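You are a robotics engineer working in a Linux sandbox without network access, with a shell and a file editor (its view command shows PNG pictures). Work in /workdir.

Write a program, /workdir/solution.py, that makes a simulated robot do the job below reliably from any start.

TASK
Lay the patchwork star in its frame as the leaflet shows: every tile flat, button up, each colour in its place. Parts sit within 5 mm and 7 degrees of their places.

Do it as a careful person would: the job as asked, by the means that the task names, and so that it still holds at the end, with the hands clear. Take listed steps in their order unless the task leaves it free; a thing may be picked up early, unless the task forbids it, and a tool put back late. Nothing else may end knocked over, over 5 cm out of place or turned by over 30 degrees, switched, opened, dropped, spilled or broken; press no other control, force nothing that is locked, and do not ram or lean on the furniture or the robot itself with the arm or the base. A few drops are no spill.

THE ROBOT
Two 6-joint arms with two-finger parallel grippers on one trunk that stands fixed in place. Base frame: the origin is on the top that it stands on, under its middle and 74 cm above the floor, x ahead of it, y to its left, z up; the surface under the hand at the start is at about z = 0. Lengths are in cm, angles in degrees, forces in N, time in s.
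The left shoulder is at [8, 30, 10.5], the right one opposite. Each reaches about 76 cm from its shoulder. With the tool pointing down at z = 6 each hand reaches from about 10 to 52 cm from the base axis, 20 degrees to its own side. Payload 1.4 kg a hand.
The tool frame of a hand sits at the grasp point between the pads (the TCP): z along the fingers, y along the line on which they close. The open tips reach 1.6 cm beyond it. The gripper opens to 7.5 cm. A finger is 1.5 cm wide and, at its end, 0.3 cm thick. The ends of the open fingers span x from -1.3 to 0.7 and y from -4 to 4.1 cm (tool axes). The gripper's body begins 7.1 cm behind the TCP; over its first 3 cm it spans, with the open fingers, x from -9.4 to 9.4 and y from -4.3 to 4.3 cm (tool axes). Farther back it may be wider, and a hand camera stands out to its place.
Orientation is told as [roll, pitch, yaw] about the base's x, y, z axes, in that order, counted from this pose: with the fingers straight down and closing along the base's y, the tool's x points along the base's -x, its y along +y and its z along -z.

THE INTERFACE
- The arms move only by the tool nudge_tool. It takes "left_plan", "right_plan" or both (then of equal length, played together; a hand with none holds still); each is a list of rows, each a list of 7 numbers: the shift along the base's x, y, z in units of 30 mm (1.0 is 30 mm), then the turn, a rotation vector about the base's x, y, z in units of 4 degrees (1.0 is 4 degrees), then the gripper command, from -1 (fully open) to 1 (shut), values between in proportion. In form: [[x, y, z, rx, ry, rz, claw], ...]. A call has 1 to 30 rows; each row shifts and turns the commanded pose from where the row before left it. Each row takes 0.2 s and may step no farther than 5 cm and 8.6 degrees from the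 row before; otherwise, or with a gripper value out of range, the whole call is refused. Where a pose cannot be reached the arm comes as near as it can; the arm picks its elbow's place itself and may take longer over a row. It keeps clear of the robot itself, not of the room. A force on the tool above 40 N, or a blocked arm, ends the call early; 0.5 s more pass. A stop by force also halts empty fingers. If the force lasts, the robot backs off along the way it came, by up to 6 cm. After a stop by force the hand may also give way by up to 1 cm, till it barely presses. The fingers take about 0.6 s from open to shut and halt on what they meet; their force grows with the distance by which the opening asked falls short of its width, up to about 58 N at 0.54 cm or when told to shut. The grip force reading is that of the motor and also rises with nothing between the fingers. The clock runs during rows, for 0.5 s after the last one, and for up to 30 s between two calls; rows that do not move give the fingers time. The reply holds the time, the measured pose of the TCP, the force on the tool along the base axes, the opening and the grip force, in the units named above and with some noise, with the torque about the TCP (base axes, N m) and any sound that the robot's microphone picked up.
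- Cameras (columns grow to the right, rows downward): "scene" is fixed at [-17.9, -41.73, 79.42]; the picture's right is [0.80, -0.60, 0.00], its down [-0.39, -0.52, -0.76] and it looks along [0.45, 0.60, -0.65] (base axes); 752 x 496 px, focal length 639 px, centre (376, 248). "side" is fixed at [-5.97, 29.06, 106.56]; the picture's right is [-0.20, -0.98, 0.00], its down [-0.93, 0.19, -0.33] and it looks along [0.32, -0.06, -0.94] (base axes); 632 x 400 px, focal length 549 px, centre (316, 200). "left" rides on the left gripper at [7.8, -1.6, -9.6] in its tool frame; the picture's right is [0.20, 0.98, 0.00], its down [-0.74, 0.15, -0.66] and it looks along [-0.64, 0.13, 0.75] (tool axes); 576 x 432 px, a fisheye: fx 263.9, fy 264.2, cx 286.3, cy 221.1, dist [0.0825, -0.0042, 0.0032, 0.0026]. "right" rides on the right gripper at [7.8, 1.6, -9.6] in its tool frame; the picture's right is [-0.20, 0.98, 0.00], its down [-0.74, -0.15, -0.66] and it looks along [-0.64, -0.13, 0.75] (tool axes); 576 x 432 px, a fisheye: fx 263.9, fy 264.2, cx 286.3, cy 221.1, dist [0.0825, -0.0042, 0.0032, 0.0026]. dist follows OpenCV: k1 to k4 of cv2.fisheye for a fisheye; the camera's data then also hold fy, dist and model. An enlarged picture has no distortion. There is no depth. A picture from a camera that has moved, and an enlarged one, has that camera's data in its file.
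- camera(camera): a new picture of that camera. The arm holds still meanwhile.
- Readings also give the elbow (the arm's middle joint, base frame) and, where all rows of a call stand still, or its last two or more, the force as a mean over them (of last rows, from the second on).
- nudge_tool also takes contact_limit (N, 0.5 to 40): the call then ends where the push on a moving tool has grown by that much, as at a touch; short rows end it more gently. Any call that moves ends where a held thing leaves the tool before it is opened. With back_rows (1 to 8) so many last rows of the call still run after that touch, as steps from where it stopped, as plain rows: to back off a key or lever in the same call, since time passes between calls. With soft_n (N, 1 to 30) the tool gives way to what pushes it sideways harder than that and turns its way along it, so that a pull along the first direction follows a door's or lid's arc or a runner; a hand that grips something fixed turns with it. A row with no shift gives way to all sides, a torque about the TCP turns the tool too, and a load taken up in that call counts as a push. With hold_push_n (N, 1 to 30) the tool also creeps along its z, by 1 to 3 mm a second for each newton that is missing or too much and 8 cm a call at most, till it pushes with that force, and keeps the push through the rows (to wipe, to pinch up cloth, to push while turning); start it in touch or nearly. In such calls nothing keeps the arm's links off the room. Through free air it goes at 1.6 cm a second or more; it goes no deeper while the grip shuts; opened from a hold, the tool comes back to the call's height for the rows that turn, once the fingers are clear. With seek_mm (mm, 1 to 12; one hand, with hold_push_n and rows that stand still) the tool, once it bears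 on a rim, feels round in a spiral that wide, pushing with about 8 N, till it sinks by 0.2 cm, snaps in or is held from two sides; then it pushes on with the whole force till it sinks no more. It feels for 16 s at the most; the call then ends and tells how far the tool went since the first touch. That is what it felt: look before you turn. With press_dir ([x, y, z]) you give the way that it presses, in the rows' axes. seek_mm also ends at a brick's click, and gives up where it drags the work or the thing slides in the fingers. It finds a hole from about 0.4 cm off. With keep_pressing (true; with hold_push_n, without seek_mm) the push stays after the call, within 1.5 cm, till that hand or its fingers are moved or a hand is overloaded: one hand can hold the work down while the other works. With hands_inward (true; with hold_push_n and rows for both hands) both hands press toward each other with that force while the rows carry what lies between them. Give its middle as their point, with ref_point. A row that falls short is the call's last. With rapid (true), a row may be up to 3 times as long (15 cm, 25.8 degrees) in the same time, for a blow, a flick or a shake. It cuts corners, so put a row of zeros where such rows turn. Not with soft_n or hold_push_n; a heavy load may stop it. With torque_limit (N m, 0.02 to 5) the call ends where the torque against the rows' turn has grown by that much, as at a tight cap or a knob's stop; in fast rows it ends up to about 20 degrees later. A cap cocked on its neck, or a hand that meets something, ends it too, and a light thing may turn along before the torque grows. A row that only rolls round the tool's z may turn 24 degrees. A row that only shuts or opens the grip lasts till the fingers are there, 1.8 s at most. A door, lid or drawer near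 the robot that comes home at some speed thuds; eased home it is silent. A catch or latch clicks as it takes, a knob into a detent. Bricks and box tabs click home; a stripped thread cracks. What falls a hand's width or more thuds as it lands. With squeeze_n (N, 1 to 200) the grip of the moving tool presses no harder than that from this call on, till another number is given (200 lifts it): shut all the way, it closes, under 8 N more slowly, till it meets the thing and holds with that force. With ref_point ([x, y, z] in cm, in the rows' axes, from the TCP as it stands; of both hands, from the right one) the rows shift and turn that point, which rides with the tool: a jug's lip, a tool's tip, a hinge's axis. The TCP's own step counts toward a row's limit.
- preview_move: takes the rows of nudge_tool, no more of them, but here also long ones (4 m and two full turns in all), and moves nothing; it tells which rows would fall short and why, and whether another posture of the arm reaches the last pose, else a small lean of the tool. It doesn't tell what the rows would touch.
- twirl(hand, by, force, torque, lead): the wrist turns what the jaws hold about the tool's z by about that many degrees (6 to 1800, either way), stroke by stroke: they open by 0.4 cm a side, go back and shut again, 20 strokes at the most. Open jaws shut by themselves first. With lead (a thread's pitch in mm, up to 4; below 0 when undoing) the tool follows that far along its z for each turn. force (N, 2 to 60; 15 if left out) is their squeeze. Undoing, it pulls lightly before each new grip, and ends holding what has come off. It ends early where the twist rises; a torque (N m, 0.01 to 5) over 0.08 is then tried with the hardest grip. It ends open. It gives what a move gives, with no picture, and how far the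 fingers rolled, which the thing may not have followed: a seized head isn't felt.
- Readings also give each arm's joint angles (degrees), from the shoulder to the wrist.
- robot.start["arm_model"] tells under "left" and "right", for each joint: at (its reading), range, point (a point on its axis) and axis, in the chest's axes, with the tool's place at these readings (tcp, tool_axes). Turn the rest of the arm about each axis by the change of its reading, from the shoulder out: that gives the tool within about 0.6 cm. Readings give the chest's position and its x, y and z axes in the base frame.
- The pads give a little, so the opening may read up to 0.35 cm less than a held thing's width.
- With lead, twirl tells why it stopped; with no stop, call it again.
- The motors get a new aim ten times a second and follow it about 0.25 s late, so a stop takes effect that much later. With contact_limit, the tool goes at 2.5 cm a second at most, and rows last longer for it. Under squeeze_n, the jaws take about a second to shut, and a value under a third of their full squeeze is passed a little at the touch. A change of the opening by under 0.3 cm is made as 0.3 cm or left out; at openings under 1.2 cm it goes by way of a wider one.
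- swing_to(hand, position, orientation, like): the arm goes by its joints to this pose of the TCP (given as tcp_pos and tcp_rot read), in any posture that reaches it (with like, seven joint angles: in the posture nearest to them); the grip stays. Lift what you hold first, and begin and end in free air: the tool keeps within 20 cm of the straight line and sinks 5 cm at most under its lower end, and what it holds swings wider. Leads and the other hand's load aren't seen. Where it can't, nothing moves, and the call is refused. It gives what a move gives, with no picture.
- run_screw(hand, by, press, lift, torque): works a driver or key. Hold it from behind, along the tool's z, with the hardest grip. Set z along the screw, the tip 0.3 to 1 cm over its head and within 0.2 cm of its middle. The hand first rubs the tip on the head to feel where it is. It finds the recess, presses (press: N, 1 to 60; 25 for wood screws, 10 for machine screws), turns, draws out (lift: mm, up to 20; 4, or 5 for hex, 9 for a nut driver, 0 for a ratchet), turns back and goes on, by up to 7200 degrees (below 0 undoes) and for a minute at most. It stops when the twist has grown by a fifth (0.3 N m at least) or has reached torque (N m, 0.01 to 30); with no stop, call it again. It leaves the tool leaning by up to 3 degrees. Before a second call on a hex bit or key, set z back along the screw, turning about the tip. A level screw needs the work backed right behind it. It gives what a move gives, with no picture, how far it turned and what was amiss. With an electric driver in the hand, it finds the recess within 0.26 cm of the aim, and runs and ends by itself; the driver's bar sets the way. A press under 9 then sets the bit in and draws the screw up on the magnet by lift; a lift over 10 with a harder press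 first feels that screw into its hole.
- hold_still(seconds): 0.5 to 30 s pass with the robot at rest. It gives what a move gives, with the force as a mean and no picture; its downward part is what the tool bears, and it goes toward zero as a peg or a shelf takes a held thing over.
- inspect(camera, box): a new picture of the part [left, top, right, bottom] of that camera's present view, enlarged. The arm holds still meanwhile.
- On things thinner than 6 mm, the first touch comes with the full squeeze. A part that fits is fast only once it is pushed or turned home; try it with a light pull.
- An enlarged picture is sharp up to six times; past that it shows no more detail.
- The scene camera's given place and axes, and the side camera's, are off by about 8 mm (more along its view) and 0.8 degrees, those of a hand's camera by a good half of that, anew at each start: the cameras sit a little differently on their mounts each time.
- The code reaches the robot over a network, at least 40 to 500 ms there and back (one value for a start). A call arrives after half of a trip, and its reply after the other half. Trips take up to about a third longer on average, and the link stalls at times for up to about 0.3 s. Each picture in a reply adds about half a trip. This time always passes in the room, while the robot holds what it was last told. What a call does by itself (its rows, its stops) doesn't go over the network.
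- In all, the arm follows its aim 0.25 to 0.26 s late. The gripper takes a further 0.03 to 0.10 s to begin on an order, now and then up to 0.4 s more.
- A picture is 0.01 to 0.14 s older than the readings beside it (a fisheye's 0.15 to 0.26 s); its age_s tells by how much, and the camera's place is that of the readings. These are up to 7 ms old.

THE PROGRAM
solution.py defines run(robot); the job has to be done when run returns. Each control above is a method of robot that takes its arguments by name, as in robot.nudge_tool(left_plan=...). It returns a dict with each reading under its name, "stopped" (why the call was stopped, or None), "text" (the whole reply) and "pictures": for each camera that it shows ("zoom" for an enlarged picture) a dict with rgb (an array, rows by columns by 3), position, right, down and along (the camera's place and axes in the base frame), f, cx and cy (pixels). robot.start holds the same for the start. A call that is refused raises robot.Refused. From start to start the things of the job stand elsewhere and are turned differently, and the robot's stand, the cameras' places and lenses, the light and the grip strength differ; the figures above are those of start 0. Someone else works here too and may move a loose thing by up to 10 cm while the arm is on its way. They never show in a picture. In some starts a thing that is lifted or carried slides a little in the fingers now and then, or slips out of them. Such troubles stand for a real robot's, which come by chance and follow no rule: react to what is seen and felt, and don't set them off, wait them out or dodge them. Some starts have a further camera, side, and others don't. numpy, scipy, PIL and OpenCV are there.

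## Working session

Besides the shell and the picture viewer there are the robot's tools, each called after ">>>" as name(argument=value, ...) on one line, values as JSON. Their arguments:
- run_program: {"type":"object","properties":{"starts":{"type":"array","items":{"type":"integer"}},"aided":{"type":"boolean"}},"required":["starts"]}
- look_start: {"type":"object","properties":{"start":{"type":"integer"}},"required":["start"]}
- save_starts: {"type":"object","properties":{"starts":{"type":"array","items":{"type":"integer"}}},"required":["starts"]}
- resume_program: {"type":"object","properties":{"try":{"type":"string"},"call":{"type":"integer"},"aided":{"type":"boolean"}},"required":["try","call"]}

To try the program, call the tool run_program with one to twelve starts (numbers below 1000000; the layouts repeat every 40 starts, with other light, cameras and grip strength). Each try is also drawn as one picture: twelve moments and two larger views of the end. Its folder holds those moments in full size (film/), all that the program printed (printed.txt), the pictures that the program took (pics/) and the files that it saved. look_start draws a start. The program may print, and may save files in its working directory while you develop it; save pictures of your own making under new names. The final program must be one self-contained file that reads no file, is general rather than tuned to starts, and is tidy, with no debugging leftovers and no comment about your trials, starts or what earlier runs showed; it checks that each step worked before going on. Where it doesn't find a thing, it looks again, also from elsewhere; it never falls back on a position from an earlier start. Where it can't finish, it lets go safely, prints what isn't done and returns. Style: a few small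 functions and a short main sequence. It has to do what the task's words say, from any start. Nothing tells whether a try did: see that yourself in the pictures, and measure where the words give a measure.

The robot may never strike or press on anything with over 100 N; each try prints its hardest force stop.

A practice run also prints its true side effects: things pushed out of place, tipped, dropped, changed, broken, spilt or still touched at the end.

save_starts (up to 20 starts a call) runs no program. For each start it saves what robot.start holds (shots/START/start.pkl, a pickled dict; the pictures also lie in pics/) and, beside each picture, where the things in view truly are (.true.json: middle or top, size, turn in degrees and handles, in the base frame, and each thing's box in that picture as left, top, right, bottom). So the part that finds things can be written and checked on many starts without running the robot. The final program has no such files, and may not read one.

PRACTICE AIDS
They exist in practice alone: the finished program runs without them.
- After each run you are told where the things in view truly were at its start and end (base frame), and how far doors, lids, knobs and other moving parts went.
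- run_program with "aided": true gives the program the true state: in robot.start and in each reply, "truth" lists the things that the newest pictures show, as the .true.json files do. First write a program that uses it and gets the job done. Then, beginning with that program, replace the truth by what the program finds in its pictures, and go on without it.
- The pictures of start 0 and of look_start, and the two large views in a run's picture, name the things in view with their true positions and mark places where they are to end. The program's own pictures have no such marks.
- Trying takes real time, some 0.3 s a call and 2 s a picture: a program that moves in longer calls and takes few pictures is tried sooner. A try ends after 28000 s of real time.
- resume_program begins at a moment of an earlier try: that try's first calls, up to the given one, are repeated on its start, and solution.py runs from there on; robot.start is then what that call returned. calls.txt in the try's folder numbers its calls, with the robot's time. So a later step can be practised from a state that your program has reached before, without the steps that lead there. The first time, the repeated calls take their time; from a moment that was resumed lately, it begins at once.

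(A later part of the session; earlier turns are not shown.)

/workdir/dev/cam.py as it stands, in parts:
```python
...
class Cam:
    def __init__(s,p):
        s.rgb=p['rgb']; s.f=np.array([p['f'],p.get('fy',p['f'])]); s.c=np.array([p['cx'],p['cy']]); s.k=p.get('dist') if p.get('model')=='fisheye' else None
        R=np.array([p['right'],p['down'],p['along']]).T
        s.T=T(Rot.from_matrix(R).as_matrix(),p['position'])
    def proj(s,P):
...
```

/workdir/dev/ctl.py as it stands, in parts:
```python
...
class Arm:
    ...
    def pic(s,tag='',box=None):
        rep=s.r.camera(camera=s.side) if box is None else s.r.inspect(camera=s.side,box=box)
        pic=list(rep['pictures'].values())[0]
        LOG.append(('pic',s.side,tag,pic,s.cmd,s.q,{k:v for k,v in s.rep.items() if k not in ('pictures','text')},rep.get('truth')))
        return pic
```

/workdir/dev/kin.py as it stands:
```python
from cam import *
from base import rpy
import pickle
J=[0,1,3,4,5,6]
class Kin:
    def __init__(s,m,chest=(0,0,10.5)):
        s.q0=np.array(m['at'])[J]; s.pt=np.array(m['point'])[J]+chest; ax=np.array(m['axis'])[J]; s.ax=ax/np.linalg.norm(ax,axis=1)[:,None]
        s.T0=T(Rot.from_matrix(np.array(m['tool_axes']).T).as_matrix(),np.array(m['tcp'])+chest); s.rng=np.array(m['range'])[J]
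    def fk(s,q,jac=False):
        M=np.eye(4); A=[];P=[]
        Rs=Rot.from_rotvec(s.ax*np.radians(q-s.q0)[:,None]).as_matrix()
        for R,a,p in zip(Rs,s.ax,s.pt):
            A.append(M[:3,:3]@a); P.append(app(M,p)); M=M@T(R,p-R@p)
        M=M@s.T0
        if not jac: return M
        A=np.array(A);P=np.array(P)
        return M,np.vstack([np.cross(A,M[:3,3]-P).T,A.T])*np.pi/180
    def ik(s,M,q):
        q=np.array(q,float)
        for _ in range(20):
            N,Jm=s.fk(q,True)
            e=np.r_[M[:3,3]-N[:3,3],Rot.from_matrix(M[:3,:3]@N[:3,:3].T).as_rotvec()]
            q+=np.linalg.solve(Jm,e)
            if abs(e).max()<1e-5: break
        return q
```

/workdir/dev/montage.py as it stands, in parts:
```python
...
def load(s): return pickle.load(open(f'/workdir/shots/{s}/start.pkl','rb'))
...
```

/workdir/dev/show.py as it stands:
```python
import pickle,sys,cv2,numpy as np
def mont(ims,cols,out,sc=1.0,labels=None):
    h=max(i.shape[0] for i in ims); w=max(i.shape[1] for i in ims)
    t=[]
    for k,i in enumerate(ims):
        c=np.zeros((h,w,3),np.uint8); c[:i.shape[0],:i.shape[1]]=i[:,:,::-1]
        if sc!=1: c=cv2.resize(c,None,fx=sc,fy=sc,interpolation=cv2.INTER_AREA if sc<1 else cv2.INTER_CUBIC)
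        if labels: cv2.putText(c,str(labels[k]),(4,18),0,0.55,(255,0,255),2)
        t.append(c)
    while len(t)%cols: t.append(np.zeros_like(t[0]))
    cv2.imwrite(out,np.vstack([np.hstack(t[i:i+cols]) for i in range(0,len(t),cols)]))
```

```bash
cd /workdir/dev; cat > vis.py <<'E'
import numpy as np, cv2
from numpy.linalg import inv, norm
from scipy.ndimage import gaussian_filter1d
from scipy.spatial.transform import Rotation as Rot

def T(R=np.eye(3), p=(0, 0, 0)):
    M = np.eye(4); M[:3, :3] = R; M[:3, 3] = p
    return M
def rot(ax, d): return Rot.from_euler(ax, d, degrees=True).as_matrix()
def app(M, P): return np.asarray(P) @ M[:3, :3].T + M[:3, 3]
def flat(x, y, z, yaw): return T(rot('z', yaw), (x, y, z))
def yaw_of(M): return np.degrees(np.arctan2(M[1, 0] - M[0, 1], M[0, 0] + M[1, 1]))
def unit(v): return v / norm(v, axis=-1, keepdims=True)
def square(h): return np.array([[h, -h], [h, h], [-h, h], [-h, -h]])
def at_z(P, z): return np.c_[P, np.full(len(P), z)]

THICK, BUTTON_R, BUTTON_TOP = 0.8, 0.68, 2.4
def centred(P): return np.array(P, float) - np.mean(P, 0)
POINT = centred([[0, 0], [4.4, 0], [0, 4.4]])
SHAPE = dict(yellow=square(2.2), pink=square(4.45), red=POINT, blue=POINT, white=centred([[-4.45, 0], [4.45, 0], [0, 4.45]]))
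SYM = dict(yellow=90, pink=90, red=360, blue=360, white=360, frame=90)
INNER, OUTER, FLOOR, RIM = 9.0, 10.6, 1.4, 2.0

class Picture:
    def __init__(s, p):
        s.rgb = p['rgb'].astype(np.float32)
        s.f = np.array([p['f'], p.get('fy', p['f'])]); s.c = np.array([p['cx'], p['cy']])
        s.k = p['dist'] if p.get('model') == 'fisheye' else None
        s.read = T(Rot.from_matrix(np.array([p['right'], p['down'], p['along']]).T).as_matrix(), p['position'])
        s.C = s.read
        v, u = np.indices(s.rgb.shape[:2])
        s.clear = np.uint8(np.hypot(u - s.c[0], v - s.c[1]) < (1.1 * s.f[0] if s.k is not None else 1e9))
    def project(s, P):
        P = app(inv(s.C), P)
        if s.k is None: return P[..., :2] / np.maximum(P[..., 2:], 0.1) * s.f + s.c
        r = np.hypot(P[..., 0], P[..., 1]) + 1e-9
        t = np.minimum(np.arctan2(r, P[..., 2]), 1.4)
        return P[..., :2] * (t * np.polyval([*s.k[::-1], 1], t * t) / r)[..., None] * s.f + s.c
def sample(img, uv):
    uv = uv.astype(np.float32)
    return cv2.remap(img, uv[..., 0], uv[..., 1], cv2.INTER_LINEAR)

def feature(kind, rgb):
    r, g, b = np.moveaxis(np.log(rgb + 12), -1, 0)
    if kind == 'red': return np.clip(r - g - np.maximum(g - b, 0), 0, 0.7)
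    if kind == 'blue': return np.clip(b - np.maximum(r, g), 0, 0.4)
    if kind == 'yellow': return np.clip(np.minimum(r, g) - b, 0, 0.5) + 0.5 * g
    if kind == 'pink': return r + 0.5 * np.clip(r - g, -0.2, 0.3) - np.maximum(g - b, 0)
    if kind == 'white': return np.minimum(np.minimum(r, g), b)
    return np.clip(np.minimum(r - g, 2 * (g - b) + 0.05), 0, 0.3)

def template(kind, yaw, res):
    def fill(P):
        m = np.zeros((2 * n + 1,) * 2, np.uint8).repeat(4, 0).repeat(4, 1)
        cv2.fillConvexPoly(m, np.int32(((P @ rot('z', yaw)[:2, :2].T)[:, ::-1] * res + n + 0.5) * 64 - 8), 255, shift=4)
        return m
    n = int(res * (16.5 if kind == 'frame' else norm(SHAPE[kind], axis=1).max() + 1.0))
    m = fill(square(OUTER)) - fill(square(INNER)) if kind == 'frame' else fill(SHAPE[kind])
    wide = cv2.dilate(m, cv2.getStructuringElement(cv2.MORPH_ELLIPSE, (2 * int(res * 3.6) + 1,) * 2))
    return [cv2.resize(k, (2 * n + 1,) * 2, interpolation=cv2.INTER_AREA).astype(np.float32) / 255 for k in (m, wide)]

def match(pic, kind, centre, reach, z, res=3, seen=0.7):
    g = np.arange(-int(reach * res), int(reach * res) + 1) / res
    P = np.stack(np.meshgrid(g + centre[0], g + centre[1], [z], indexing='ij'), -1)[:, :, 0]
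    uv = pic.project(P)
    W = sample(pic.clear.astype(np.float32), uv) * (norm(P[..., :2] - pic.C[:2, 3], axis=-1) < 1.7 * (pic.C[2, 3] - z))
    px = pic.f[0] / (pic.C[2, 3] - z)
    rgb = sample(cv2.GaussianBlur(pic.rgb, (0, 0), px * 0.09), uv)
    F = feature(kind, rgb); F -= F.mean()
    S = np.dstack([W, W * F, W * F * F]).astype(np.float32)
    best, turn = np.zeros(W.shape), np.zeros(W.shape)
    for yaw in range(0, SYM[kind], 5 if kind in ('frame', 'pink') else 10):
        t, k = template(kind, yaw, res)
        nt, tf, _ = cv2.split(cv2.filter2D(S, -1, t, borderType=cv2.BORDER_CONSTANT))
        n, f, ff = cv2.split(cv2.filter2D(S, -1, k, borderType=cv2.BORDER_CONSTANT)); n += 1e-3
        c = (tf - nt * f / n) / np.sqrt(np.maximum((nt - nt * nt / n) * (ff - f * f / n + 0.03 ** 2 * n), 1e-6))
        c *= (n > seen * k.sum()) & (nt > seen * t.sum())
        turn[c > best] = yaw; best = np.maximum(best, c)
    out = []
    for i, j in np.argwhere((best == cv2.dilate(best, np.ones((4 * res + 1,) * 2))) & (best > 0.55)):
        out.append((best[i, j], flat(*P[i, j, :2], z - (RIM if kind == 'frame' else THICK), turn[i, j])))
    return sorted(out, key=lambda o: -o[0])
E
cat > t_det.py <<'E'
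from vis import *
import pickle,json,glob,time,sys
from show import mont
NAME={'patchwork':'frame','pink':'pink','red':'red','blue':'blue','white':'white','yellow':'yellow'}
def wb(p):
    c=np.median(p.rgb[375:400,240:330].reshape(-1,3),0); p.rgb*=c.mean()/c
ims=[];st={}
t0=time.time()
for s in range(40):
    d=pickle.load(open(f'../shots/{s}/start.pkl','rb'))
    th={}
    for f in glob.glob(f'../shots/{s}/pics/*.true.json'):
        for t in json.load(open(f))['things']: th[tuple(t['centre'])]=t
    for side in ('left','right'):
        p=Picture(d['pictures'][side]); wb(p)
        for poly in ([[215,165],[195,345],[345,340],[355,190],[470,330],[420,432],[150,432],[60,290]],): cv2.fillPoly(p.clear,[np.int32(poly)],0)
        fx=[t for t in th.values() if 'frame' in t['name']][0]['centre']
        for kind in SYM:
            for sc,M in match(p,kind,p.C[:2,3]+[5,0],32,2.0 if kind=='frame' else 1.2,seen=0.3 if kind=='frame' else 0.7):
                if M[0,3]>fx[0]+22: continue
                ds=[norm(np.array(t['centre'][:2])-M[:2,3]) for t in th.values() if NAME[t['name'].split()[0]]==kind]
                ok=min(ds)<3.5
                col=np.mean(sample(p.rgb,p.project(app(M,at_z(SHAPE.get(kind,square(16.3))*0.6,0.8)))[None])[0],0)
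                st.setdefault((kind,ok),[]).append((round(sc,2),s,side[0],M[:2,3].round(0).tolist(),col.round().astype(int).tolist()))
print(time.time()-t0)
for k in sorted(st):
    v=sorted(st[k]); print(k,len(v),np.percentile([x[0] for x in v],[0,10,50,90,100]))
    print('    ',*(v[:4] if k[1] else v[-6:]))
E
python3 t_det.py | sed 's/np.float64//g'
```

```text
197.0059037208557
('blue', np.False_) 6 [0.55  0.605 0.745 0.79  0.8  ]
     ((0.55), 5, 'l', [34.0, 22.0], [66, 72, 83]) ((0.66), 11, 'l', [43.0, 2.0], [96, 96, 106]) ((0.73), 16, 'l', [35.0, 10.0], [102, 102, 113]) ((0.76), 3, 'r', [49.0, -1.0], [76, 106, 168]) ((0.78), 29, 'r', [31.0, -40.0], [105, 136, 201]) ((0.8), 24, 'l', [44.0, 1.0], [97, 121, 179])
('blue', np.True_) 84 [0.55  0.643 0.855 0.91  0.93 ]
     ((0.55), 22, 'r', [31.0, -28.0], [53, 59, 78]) ((0.57), 16, 'r', [33.0, -18.0], [93, 97, 114]) ((0.57), 31, 'r', [33.0, -19.0], [111, 125, 155]) ((0.58), 20, 'r', [48.0, -25.0], [70, 82, 110])
('frame', np.True_) 22 [0.56  0.583 0.77  0.838 0.88 ]
     ((0.56), 23, 'l', [29.0, 10.0], [57, 52, 43]) ((0.56), 32, 'l', [33.0, 22.0], [59, 41, 30]) ((0.58), 39, 'l', [33.0, 22.0], [60, 42, 31]) ((0.61), 0, 'l', [29.0, 23.0], [61, 42, 31])
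('pink', np.False_) 88 [0.55  0.56  0.595 0.689 0.78 ]
     ((0.73), 20, 'l', [38.0, 8.0], [117, 104, 101]) ((0.73), 30, 'r', [35.0, -13.0], [66, 65, 68]) ((0.74), 28, 'l', [38.0, 10.0], [99, 95, 99]) ((0.75), 13, 'l', [35.0, 13.0], [89, 85, 93]) ((0.76), 15, 'l', [38.0, 8.0], [99, 97, 102]) ((0.78), 1, 'r', [45.0, -57.0], [229, 186, 189])
('pink', np.True_) 40 [0.73  0.778 0.845 0.902 0.96 ]
     ((0.73), 8, 'l', [42.0, 41.0], [144, 116, 128]) ((0.76), 24, 'l', [42.0, 51.0], [231, 206, 225]) ((0.76), 32, 'l', [42.0, 48.0], [226, 194, 214]) ((0.76), 36, 'l', [43.0, 51.0], [234, 216, 237])
('red', np.False_) 53 [0.55  0.56  0.59  0.658 0.83 ]
     ((0.66), 18, 'r', [44.0, -44.0], [152, 103, 114]) ((0.69), 19, 'r', [43.0, -59.0], [165, 110, 127]) ((0.69), 27, 'l', [40.0, 59.0], [219, 160, 177]) ((0.75), 34, 'r', [43.0, -68.0], [181, 119, 130]) ((0.81), 24, 'l', [44.0, 6.0], [166, 57, 66]) ((0.83), 29, 'r', [43.0, -69.0], [146, 98, 105])
('red', np.True_) 97 [0.56  0.718 0.86  0.92  0.95 ]
     ((0.56), 26, 'r', [32.0, -21.0], [95, 97, 103]) ((0.59), 32, 'r', [38.0, -6.0], [103, 76, 84]) ((0.6), 12, 'r', [32.0, -21.0], [116, 91, 101]) ((0.63), 8, 'r', [33.0, -19.0], [127, 101, 112])
('white', np.False_) 482 [0.55  0.551 0.58  0.66  0.86 ]
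     ((0.73), 31, 'l', [51.0, 2.0], [188, 193, 187]) ((0.74), 31, 'l', [37.0, 9.0], [95, 99, 104]) ((0.76), 1, 'l', [51.0, 2.0], [191, 190, 183]) ((0.78), 35, 'r', [37.0, -8.0], [111, 112, 123]) ((0.84), 1, 'l', [36.0, 9.0], [102, 101, 106]) ((0.86), 17, 'l', [38.0, 8.0], [98, 99, 105])
('white', np.True_) 41 [0.56 0.64 0.8  0.85 0.89]
     ((0.56), 32, 'l', [35.0, 57.0], [163, 168, 172]) ((0.57), 2, 'l', [32.0, 24.0], [110, 111, 117]) ((0.59), 11, 'l', [33.0, 17.0], [174, 174, 189]) ((0.6), 1, 'l', [32.0, 24.0], [112, 114, 116])
('yellow', np.False_) 152 [0.55 0.57 0.64 0.88 0.91]
     ((0.89), 23, 'r', [36.0, -11.0], [229, 213, 101]) ((0.9), 9, 'r', [35.0, -22.0], [238, 225, 112]) ((0.9), 25, 'r', [46.0, -33.0], [202, 174, 71]) ((0.91), 25, 'r', [40.0, -16.0], [253, 243, 135]) ((0.91), 30, 'r', [34.0, -27.0], [182, 159, 55]) ((0.91), 31, 'r', [46.0, -32.0], [212, 192, 79])
('yellow', np.True_) 18 [0.63  0.681 0.84  0.88  0.9  ]
     ((0.63), 8, 'r', [34.0, -13.0], [193, 180, 112]) ((0.66), 38, 'r', [33.0, -19.0], [146, 157, 110]) ((0.69), 15, 'r', [32.0, -24.0], [115, 109, 53]) ((0.75), 1, 'r', [32.0, -24.0], [182, 190, 115])
```

```bash
cd /workdir; ls; ls dev; cat dev/arm.py; cat dev/ctl.py
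```

```text
dev
out
pics
runs
shots
solution.py
start0
arm.py
base.py
cam.py
ctl.py
f1.py
fing.py
kin.py
montage.py
show.py
t_det.py
vis.py
import numpy as np, pickle, cv2
from scipy.spatial.transform import Rotation as Rot
def T(R=np.eye(3),p=(0,0,0)):
    M=np.eye(4); M[:3,:3]=R; M[:3,3]=p; return M
def rot(ax,d): return Rot.from_euler(ax,d,degrees=True).as_matrix()
DOWN=np.diag([-1.,1,-1])
def pose(p,yaw=0,lean=0): return T(rot('z',yaw)@rot('y',-lean)@DOWN,p)
UPPER,FORE,LINK,SH,HZ=26.4,25.22,7.4,2.0,10.5
WRIST=np.array([-4.4,0,-16.62])
def ik(M,base):
    W=M[:3,3]+M[:3,:3]@WRIST-base
    a=np.arctan2(W[1],W[0]); R=rot('z',-np.degrees(a))@M[:3,:3]
    pitch=np.arctan2(R[0,2],-R[2,2]); side=np.arcsin(R[1,2])
    X=(rot('y',-np.degrees(pitch))@rot('x',np.degrees(side))).T@R@DOWN
    r=np.hypot(W[0],W[1])-SH-LINK*np.sin(pitch); z=W[2]+LINK*np.cos(pitch)
    d=np.hypot(r,z); c=(UPPER**2+FORE**2-d*d)/(2*UPPER*FORE)
    if abs(c)>=1: return None
    el=np.pi-np.arccos(c); up=np.arctan2(z,r)+np.arcsin(FORE*np.sin(el)/d)
    return np.degrees([a,np.pi/2-up,el,up-el-pitch,side,np.arctan2(X[1,0],X[0,0])])
def fk(q,base):
    up=np.radians(90-q[1]); fo=up-np.radians(q[2]); pitch=fo-np.radians(q[3])
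    r=SH+UPPER*np.cos(up)+FORE*np.cos(fo)+LINK*np.sin(pitch); z=UPPER*np.sin(up)+FORE*np.sin(fo)-LINK*np.cos(pitch)
    R=rot('z',q[0])@rot('y',-np.degrees(pitch))@rot('x',q[4])@rot('z',q[5])@DOWN
    return T(R,base+rot('z',q[0])@[r,0,z]-R@WRIST)
BASE={'left':np.array([6,30,HZ]),'right':np.array([6,-30,HZ])}
LOG=[]
def save(): pickle.dump(LOG,open('log.pkl','wb'))
class Arm:
    def __init__(s,robot,side):
        s.r=robot; s.side=side; s.base=BASE[side]; s.take(robot.start); s.cmd=s.q.copy(); s.g=-1
        s.lead={1:np.array([.4,.95,.6,.8,.75,.8]),-1:-np.array([.4,1.3,1.1,.8,.75,.8])}
    def take(s,rep):
        s.rep=rep; s.M=T(rot('xyz',rep[s.side+'_tcp_rot'])@DOWN,rep[s.side+'_tcp_pos']); s.q=ik(s.M,s.base)
    def rows(s,qs,g):
        rows=[]; A=fk(s.cmd,s.base)
        for q in qs:
            B=fk(q,s.base); rows.append([*((B[:3,3]-A[:3,3])/3),*(np.degrees(Rot.from_matrix(B[:3,:3]@A[:3,:3].T).as_rotvec())/4),g]); A=B
        return [[float(x) for x in r] for r in rows]
    def send(s,qs,g=None,tag='',**kw):
        g=s.g if g is None else g; rows=s.rows(qs,g); q0=s.q
        for i in range(0,len(rows),30):
            rep=s.r.nudge_tool(**{s.side+'_plan':rows[i:i+30]},**kw)
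            ex=[k+':'+str(v) for k,v in rep.items() if ' ' in k and not any(w in k for w in('joint angles','chest','allow','mean force'))]
            if ex or rep['stopped']: print(tag,rep['stopped'],ex)
        s.take(rep); s.cmd=np.array(qs[-1]); s.g=g
        LOG.append(('move',s.side,tag,s.cmd,q0,s.q,{k:v for k,v in rep.items() if k not in('pictures','text')}))
    def line(s,q,still=2,**kw):
        n=1
        while True:
            qs=[s.cmd+(q-s.cmd)*(i+1)/n for i in range(n)]; r=np.array(s.rows(qs,0))
            if np.linalg.norm(r[:,:3],axis=1).max()<1.0 and np.linalg.norm(r[:,3:6],axis=1).max()<2: break
            n+=1
        s.send(qs+[q]*still,**kw)
    def aim(s,q,tag='',k=0.85,tol=0.06):
        e=q-s.q; mid=(s.lead[1]+s.lead[-1])/2; half=(s.lead[1]-s.lead[-1])/2
        cur=s.cmd-s.q-mid
        lead=np.where(abs(e)<tol,cur*0.5,np.sign(e)*np.where((cur*e>0)&(abs(e)<0.6),np.maximum(abs(cur),k*half),k*half))
        q0=s.q; s.line(q+mid+lead,tag=tag)
        for j in range(6):
            d=s.q[j]-q0[j]
            if abs(d)>0.15: s.lead[int(np.sign(d))][j]+=0.3*(s.cmd[j]-s.q[j]-s.lead[int(np.sign(d))][j])
    def goto(s,M,n=3,tag='',show=False):
        q=ik(M,s.base); o=[]
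        for i in range(n):
            s.aim(q,tag); o.append(np.linalg.norm(s.M[:3,3]-M[:3,3]))
        if show: print(tag,np.round(o,2),'dq',(q-s.q).round(2))
    def relax(s,tag='relax'):
        s.line(s.q+(s.lead[1]+s.lead[-1])/2,tag=tag)
    def grip(s,w,**kw): s.send([s.cmd]*4,g=1-2*w/7.5,tag='grip',**kw)
    def pic(s,tag='',box=None):
        rep=s.r.camera(camera=s.side) if box is None else s.r.inspect(camera=s.side,box=box)
        pic=list(rep['pictures'].values())[0]
        LOG.append(('pic',s.side,tag,pic,s.cmd,s.q,{k:v for k,v in s.rep.items() if k not in ('pictures','text')},rep.get('truth')))
        return pic
```

```bash
cd /workdir; cat dev/vis.py; cat dev/cam.py; cat dev/show.py; cat dev/t_det.py; cat dev/f1.py
```

```text
import numpy as np, cv2
from numpy.linalg import inv, norm
from scipy.ndimage import gaussian_filter1d
from scipy.spatial.transform import Rotation as Rot

def T(R=np.eye(3), p=(0, 0, 0)):
    M = np.eye(4); M[:3, :3] = R; M[:3, 3] = p
    return M
def rot(ax, d): return Rot.from_euler(ax, d, degrees=True).as_matrix()
def app(M, P): return np.asarray(P) @ M[:3, :3].T + M[:3, 3]
def flat(x, y, z, yaw): return T(rot('z', yaw), (x, y, z))
def yaw_of(M): return np.degrees(np.arctan2(M[1, 0] - M[0, 1], M[0, 0] + M[1, 1]))
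def unit(v): return v / norm(v, axis=-1, keepdims=True)
def square(h): return np.array([[h, -h], [h, h], [-h, h], [-h, -h]])
def at_z(P, z): return np.c_[P, np.full(len(P), z)]

THICK, BUTTON_R, BUTTON_TOP = 0.8, 0.68, 2.4
def centred(P): return np.array(P, float) - np.mean(P, 0)
POINT = centred([[0, 0], [4.4, 0], [0, 4.4]])
SHAPE = dict(yellow=square(2.2), pink=square(4.45), red=POINT, blue=POINT, white=centred([[-4.45, 0], [4.45, 0], [0, 4.45]]))
SYM = dict(yellow=90, pink=90, red=360, blue=360, white=360, frame=90)
INNER, OUTER, FLOOR, RIM = 9.0, 10.6, 1.4, 2.0

class Picture:
    def __init__(s, p):
        s.rgb = p['rgb'].astype(np.float32)
        s.f = np.array([p['f'], p.get('fy', p['f'])]); s.c = np.array([p['cx'], p['cy']])
        s.k = p['dist'] if p.get('model') == 'fisheye' else None
        s.read = T(Rot.from_matrix(np.array([p['right'], p['down'], p['along']]).T).as_matrix(), p['position'])
        s.C = s.read
        v, u = np.indices(s.rgb.shape[:2])
        s.clear = np.uint8(np.hypot(u - s.c[0], v - s.c[1]) < (1.1 * s.f[0] if s.k is not None else 1e9))
    def project(s, P):
        P = app(inv(s.C), P)
        if s.k is None: return P[..., :2] / np.maximum(P[..., 2:], 0.1) * s.f + s.c
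        r = np.hypot(P[..., 0], P[..., 1]) + 1e-9
        t = np.minimum(np.arctan2(r, P[..., 2]), 1.4)
        return P[..., :2] * (t * np.polyval([*s.k[::-1], 1], t * t) / r)[..., None] * s.f + s.c
def sample(img, uv):
    uv = uv.astype(np.float32)
    return cv2.remap(img, uv[..., 0], uv[..., 1], cv2.INTER_LINEAR)

def feature(kind, rgb):
    r, g, b = np.moveaxis(np.log(rgb + 12), -1, 0)
    if kind == 'red': return np.clip(r - g - np.maximum(g - b, 0), 0, 0.7)
    if kind == 'blue': return np.clip(b - np.maximum(r, g), 0, 0.4)
    if kind == 'yellow': return np.clip(np.minimum(r, g) - b, 0, 0.5) + 0.5 * g
    if kind == 'pink': return r + 0.5 * np.clip(r - g, -0.2, 0.3) - np.maximum(g - b, 0)
    if kind == 'white': return np.minimum(np.minimum(r, g), b)
    return np.clip(np.minimum(r - g, 2 * (g - b) + 0.05), 0, 0.3)

def template(kind, yaw, res):
    def fill(P):
        m = np.zeros((2 * n + 1,) * 2, np.uint8).repeat(4, 0).repeat(4, 1)
        cv2.fillConvexPoly(m, np.int32(((P @ rot('z', yaw)[:2, :2].T)[:, ::-1] * res + n + 0.5) * 64 - 8), 255, shift=4)
        return m
    n = int(res * (16.5 if kind == 'frame' else norm(SHAPE[kind], axis=1).max() + 1.0))
    m = fill(square(OUTER)) - fill(square(INNER)) if kind == 'frame' else fill(SHAPE[kind])
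    wide = cv2.dilate(m, cv2.getStructuringElement(cv2.MORPH_ELLIPSE, (2 * int(res * 3.6) + 1,) * 2))
    return [cv2.resize(k, (2 * n + 1,) * 2, interpolation=cv2.INTER_AREA).astype(np.float32) / 255 for k in (m, wide)]

def match(pic, kind, centre, reach, z, res=3, seen=0.7):
    g = np.arange(-int(reach * res), int(reach * res) + 1) / res
    P = np.stack(np.meshgrid(g + centre[0], g + centre[1], [z], indexing='ij'), -1)[:, :, 0]
    uv = pic.project(P)
    W = sample(pic.clear.astype(np.float32), uv) * (norm(P[..., :2] - pic.C[:2, 3], axis=-1) < 1.7 * (pic.C[2, 3] - z))
    px = pic.f[0] / (pic.C[2, 3] - z)
    rgb = sample(cv2.GaussianBlur(pic.rgb, (0, 0), px * 0.09), uv)
    F = feature(kind, rgb); F -= F.mean()
    S = np.dstack([W, W * F, W * F * F]).astype(np.float32)
    best, turn = np.zeros(W.shape), np.zeros(W.shape)
    for yaw in range(0, SYM[kind], 5 if kind in ('frame', 'pink') else 10):
        t, k = template(kind, yaw, res)
        nt, tf, _ = cv2.split(cv2.filter2D(S, -1, t, borderType=cv2.BORDER_CONSTANT))
        n, f, ff = cv2.split(cv2.filter2D(S, -1, k, borderType=cv2.BORDER_CONSTANT)); n += 1e-3
        c = (tf - nt * f / n) / np.sqrt(np.maximum((nt - nt * nt / n) * (ff - f * f / n + 0.03 ** 2 * n), 1e-6))
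        c *= (n > seen * k.sum()) & (nt > seen * t.sum())
        turn[c > best] = yaw; best = np.maximum(best, c)
    out = []
    for i, j in np.argwhere((best == cv2.dilate(best, np.ones((4 * res + 1,) * 2))) & (best > 0.55)):
        out.append((best[i, j], flat(*P[i, j, :2], z - (RIM if kind == 'frame' else THICK), turn[i, j])))
    return sorted(out, key=lambda o: -o[0])
import numpy as np, cv2
from scipy.spatial.transform import Rotation as Rot
from scipy.ndimage import map_coordinates
from scipy.optimize import least_squares
def T(R=np.eye(3),p=(0,0,0)):
    M=np.eye(4); M[:3,:3]=R; M[:3,3]=p; return M
def app(M,P): return np.asarray(P)@M[:3,:3].T+M[:3,3]
def expm(v): return T(Rot.from_rotvec(v[3:]).as_matrix(),v[:3])
def rz(d): return Rot.from_euler('z',d,degrees=True).as_matrix()
inv=np.linalg.inv
class Cam:
    def __init__(s,p):
        s.rgb=p['rgb']; s.f=np.array([p['f'],p.get('fy',p['f'])]); s.c=np.array([p['cx'],p['cy']]); s.k=p.get('dist') if p.get('model')=='fisheye' else None
        R=np.array([p['right'],p['down'],p['along']]).T
        s.T=T(Rot.from_matrix(R).as_matrix(),p['position'])
    def proj(s,P):
        P=np.asarray(P,float)
        if s.k is None: return P[...,:2]/P[...,2:]*s.f+s.c
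        r=np.hypot(P[...,0],P[...,1])+1e-9; t=np.arctan2(r,P[...,2]); k=s.k; t2=t*t
        td=t*(1+t2*(k[0]+t2*(k[1]+t2*(k[2]+t2*k[3]))))
        return P[...,:2]*(td/r)[...,None]*s.f+s.c
    def ray(s,uv):
        x=(np.asarray(uv,float)-s.c)/s.f
        if s.k is None:
            d=np.concatenate([x,np.ones_like(x[...,:1])],-1); return d/np.linalg.norm(d,axis=-1,keepdims=True)
        td=np.linalg.norm(x,axis=-1)+1e-9; t=td.copy(); k=s.k
        for _ in range(12):
            t2=t*t; t=td/(1+t2*(k[0]+t2*(k[1]+t2*(k[2]+t2*k[3]))))
        return np.concatenate([x*(np.sin(t)/td)[...,None],np.cos(t)[...,None]],-1)
def square(h,z): return np.array([[h,h,z],[-h,h,z],[-h,-h,z],[h,-h,z]],float)
def draw(im,cam,M,poly,col,sc=1):
    for a,b in zip(poly,np.roll(poly,-1,0)):
        P=a+np.linspace(0,1,30)[:,None]*(b-a)
        uv=(cam.proj(app(M,P))+0.5)*sc-0.5
        cv2.polylines(im,[np.round(uv*16).astype(np.int32)],False,col,1,cv2.LINE_AA,4)
import pickle,sys,cv2,numpy as np
def mont(ims,cols,out,sc=1.0,labels=None):
    h=max(i.shape[0] for i in ims); w=max(i.shape[1] for i in ims)
    t=[]
    for k,i in enumerate(ims):
        c=np.zeros((h,w,3),np.uint8); c[:i.shape[0],:i.shape[1]]=i[:,:,::-1]
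        if sc!=1: c=cv2.resize(c,None,fx=sc,fy=sc,interpolation=cv2.INTER_AREA if sc<1 else cv2.INTER_CUBIC)
        if labels: cv2.putText(c,str(labels[k]),(4,18),0,0.55,(255,0,255),2)
        t.append(c)
    while len(t)%cols: t.append(np.zeros_like(t[0]))
    cv2.imwrite(out,np.vstack([np.hstack(t[i:i+cols]) for i in range(0,len(t),cols)]))
from vis import *
import pickle,json,glob,time,sys
from show import mont
NAME={'patchwork':'frame','pink':'pink','red':'red','blue':'blue','white':'white','yellow':'yellow'}
def wb(p):
    c=np.median(p.rgb[375:400,240:330].reshape(-1,3),0); p.rgb*=c.mean()/c
ims=[];st={}
t0=time.time()
for s in range(40):
    d=pickle.load(open(f'../shots/{s}/start.pkl','rb'))
    th={}
    for f in glob.glob(f'../shots/{s}/pics/*.true.json'):
        for t in json.load(open(f))['things']: th[tuple(t['centre'])]=t
    for side in ('left','right'):
        p=Picture(d['pictures'][side]); wb(p)
        for poly in ([[215,165],[195,345],[345,340],[355,190],[470,330],[420,432],[150,432],[60,290]],): cv2.fillPoly(p.clear,[np.int32(poly)],0)
        fx=[t for t in th.values() if 'frame' in t['name']][0]['centre']
        for kind in SYM:
            for sc,M in match(p,kind,p.C[:2,3]+[5,0],32,2.0 if kind=='frame' else 1.2,seen=0.3 if kind=='frame' else 0.7):
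                if M[0,3]>fx[0]+22: continue
                ds=[norm(np.array(t['centre'][:2])-M[:2,3]) for t in th.values() if NAME[t['name'].split()[0]]==kind]
                ok=min(ds)<3.5
                col=np.mean(sample(p.rgb,p.project(app(M,at_z(SHAPE.get(kind,square(16.3))*0.6,0.8)))[None])[0],0)
                st.setdefault((kind,ok),[]).append((round(sc,2),s,side[0],M[:2,3].round(0).tolist(),col.round().astype(int).tolist()))
print(time.time()-t0)
for k in sorted(st):
    v=sorted(st[k]); print(k,len(v),np.percentile([x[0] for x in v],[0,10,50,90,100]))
    print('    ',*(v[:4] if k[1] else v[-6:]))
from kin import *
from show import mont
from scipy.optimize import minimize
from scipy.ndimage import gaussian_filter1d
np.set_printoptions(suppress=True,linewidth=200,precision=2)
def samp(img,uv):
    sh=uv.shape[:-1]; m=uv.reshape(-1,1,2).astype(np.float32)
    return cv2.remap(img,m,None,cv2.INTER_LINEAR,borderValue=np.nan).reshape(*sh,-1)
def ring(h,z,n=30,m=0.3):
    t=np.linspace(-h+m,h-m,n); P=[];N=[]
    for k in range(4):
        R=rz(90*k); P.append(np.c_[np.full(n,h),t,np.full(n,z)]@R.T); N.append(np.tile(R[:,0],(n,1)))
    return np.vstack(P),np.vstack(N)
def coarse(c,M):
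    f=c.rgb.astype(np.float32)+8
    br=np.clip((np.log(f[...,0]/f[...,1])-0.12)/0.12,0,1)
    Pm=ring(9.85,2)[0];Po=ring(11.4,1)[0];Pi=ring(8.2,1.5)[0]
    for sg in (8,4,2):
        b=cv2.GaussianBlur(br,(0,0),sg)
        def cost(v):
            N=expm(v*[1,1,1,.05,.05,.05])@M
            g=lambda P:np.nan_to_num(samp(b,c.proj(app(N,P)))).sum()
            return -(g(Pm)-0.5*g(Po)-0.5*g(Pi))+0.3*(v**2).sum()
        r=minimize(cost,np.zeros(6),method='Powell',options=dict(xtol=0.02,ftol=1e-3))
        M=expm(r.x*[1,1,1,.05,.05,.05])@M
    return M
def measure(c,M,P,N,reach,kind):
    f=c.rgb.astype(np.float32)
    uv=c.proj(app(M,P)); tg=c.proj(app(M,P+0.01*np.cross([0,0,1],N)))-uv
    n=np.c_[tg[:,1],-tg[:,0]]; n/=np.linalg.norm(n,axis=1)[:,None]
    n*=np.sign((n*(c.proj(app(M,P+0.01*N))-uv)).sum(1))[:,None]
    t=np.arange(-reach-2,reach+2.01,0.25); tg/=np.linalg.norm(tg,axis=1)[:,None]
    pr=np.mean([samp(f,uv[:,None]+t[None,:,None]*n[:,None]+k*tg[:,None]) for k in (-2,-1,0,1,2)],0)
    d=gaussian_filter1d(pr,2.5,axis=1,order=1)*4
    sc={'out':(d[...,1]-d[...,0]),'wall':d[...,0],'in':d[...,0]-d[...,2],'foot':-d[...,1]}[kind]
    sc=np.nan_to_num(sc)[:,8:-8]; i=sc.argmax(1)
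    ok=(i>0)&(i<sc.shape[1]-1)&(sc.max(1)>3)&(np.isfinite(pr).all((1,2)))&~((uv[:,1]>170)&(abs(uv[:,0]-286)>45)&(abs(uv[:,0]-286)<75+(uv[:,1]-170)*1.2))&(np.hypot(*(uv-c.c).T)<285)
    return uv+t[8:-8][i,None]*n,n,ok
res={}
for s,fp in ((0,(28.8,23.3,-177)),(8,(29.9,12.8,-83))):
    L=pickle.load(open(f'../runs/005_start{s}/log.pkl','rb'))
    PP=[l for l in L if l[0]=='pic'][:20]
    F=T(rz(fp[2]),(fp[0],fp[1],0)); out=[]
    for l in PP:
        c=Cam(l[3]); M=coarse(c,inv(c.T)@F); a=9.1; zf=1.2
        for reach in (8,5,3,2):
            o=inv(M)[:3,3]; obs=[]
            P,N=ring(10.6,2); vis=((o-P)*N).sum(1)<-0.5
            uv,n,ok=measure(c,M,P,N,reach,'out'); ok&=vis; obs.append((P[ok],N[ok]*0,uv[ok],n[ok],0))
            P,N=ring(a,2); vis=((o-P)*N).sum(1)<-4
            uv,n,ok=measure(c,M,P,N,reach,'wall'); ok&=vis; obs.append((P[ok],N[ok],uv[ok],n[ok],0))
            uv,n,ok=measure(c,M,P,N,reach,'in'); ok&=((o-P)*N).sum(1)>0; obs.append((P[ok],N[ok],uv[ok],n[ok],0))
            P,N=ring(a,zf); uv,n,ok=measure(c,M,P,N,reach,'foot'); ok&=vis; obs.append((P[ok],N[ok],uv[ok],n[ok],1))
            def r(v):
                Mv=expm(v[:6])@M
                return np.concatenate([((c.proj(app(Mv,P+N*v[6]+[0,0,k*v[7]]))-uv)*n).sum(1) for P,N,uv,n,k in obs]+[v*[.3,.3,.3,5,5,5,1 if reach<5 else 50,1 if reach<5 else 50]])
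            x=least_squares(r,np.zeros(8),loss='cauchy',f_scale=0.3*reach/2); M=expm(x.x[:6])@M; a+=x.x[6]; zf+=x.x[7]
        Ct=F@inv(M); E=inv(c.T)@Ct
        tcp=T(rpy(l[4]['left_tcp_rot']),l[4]['left_tcp_pos'])
        print(len(x.fun),'med %.2f a %.3f zf %.2f'%(np.median(abs(x.fun)),a,zf),'yaw',l[4]['left_tcp_rot'][2],'dpos',Ct[:3,3]-c.T[:3,3],'drot',np.degrees(Rot.from_matrix(Ct[:3,:3]@c.T[:3,:3].T).as_rotvec()))
        res.setdefault(s,[]).append((Ct,c.T,tcp,np.array(l[4]['left_joint angles'])[J],np.array(l[4]['left_wrist_force']),np.array(l[4]['left_torque'])))
pickle.dump(res,open('../out/f1.pkl','wb'))
```

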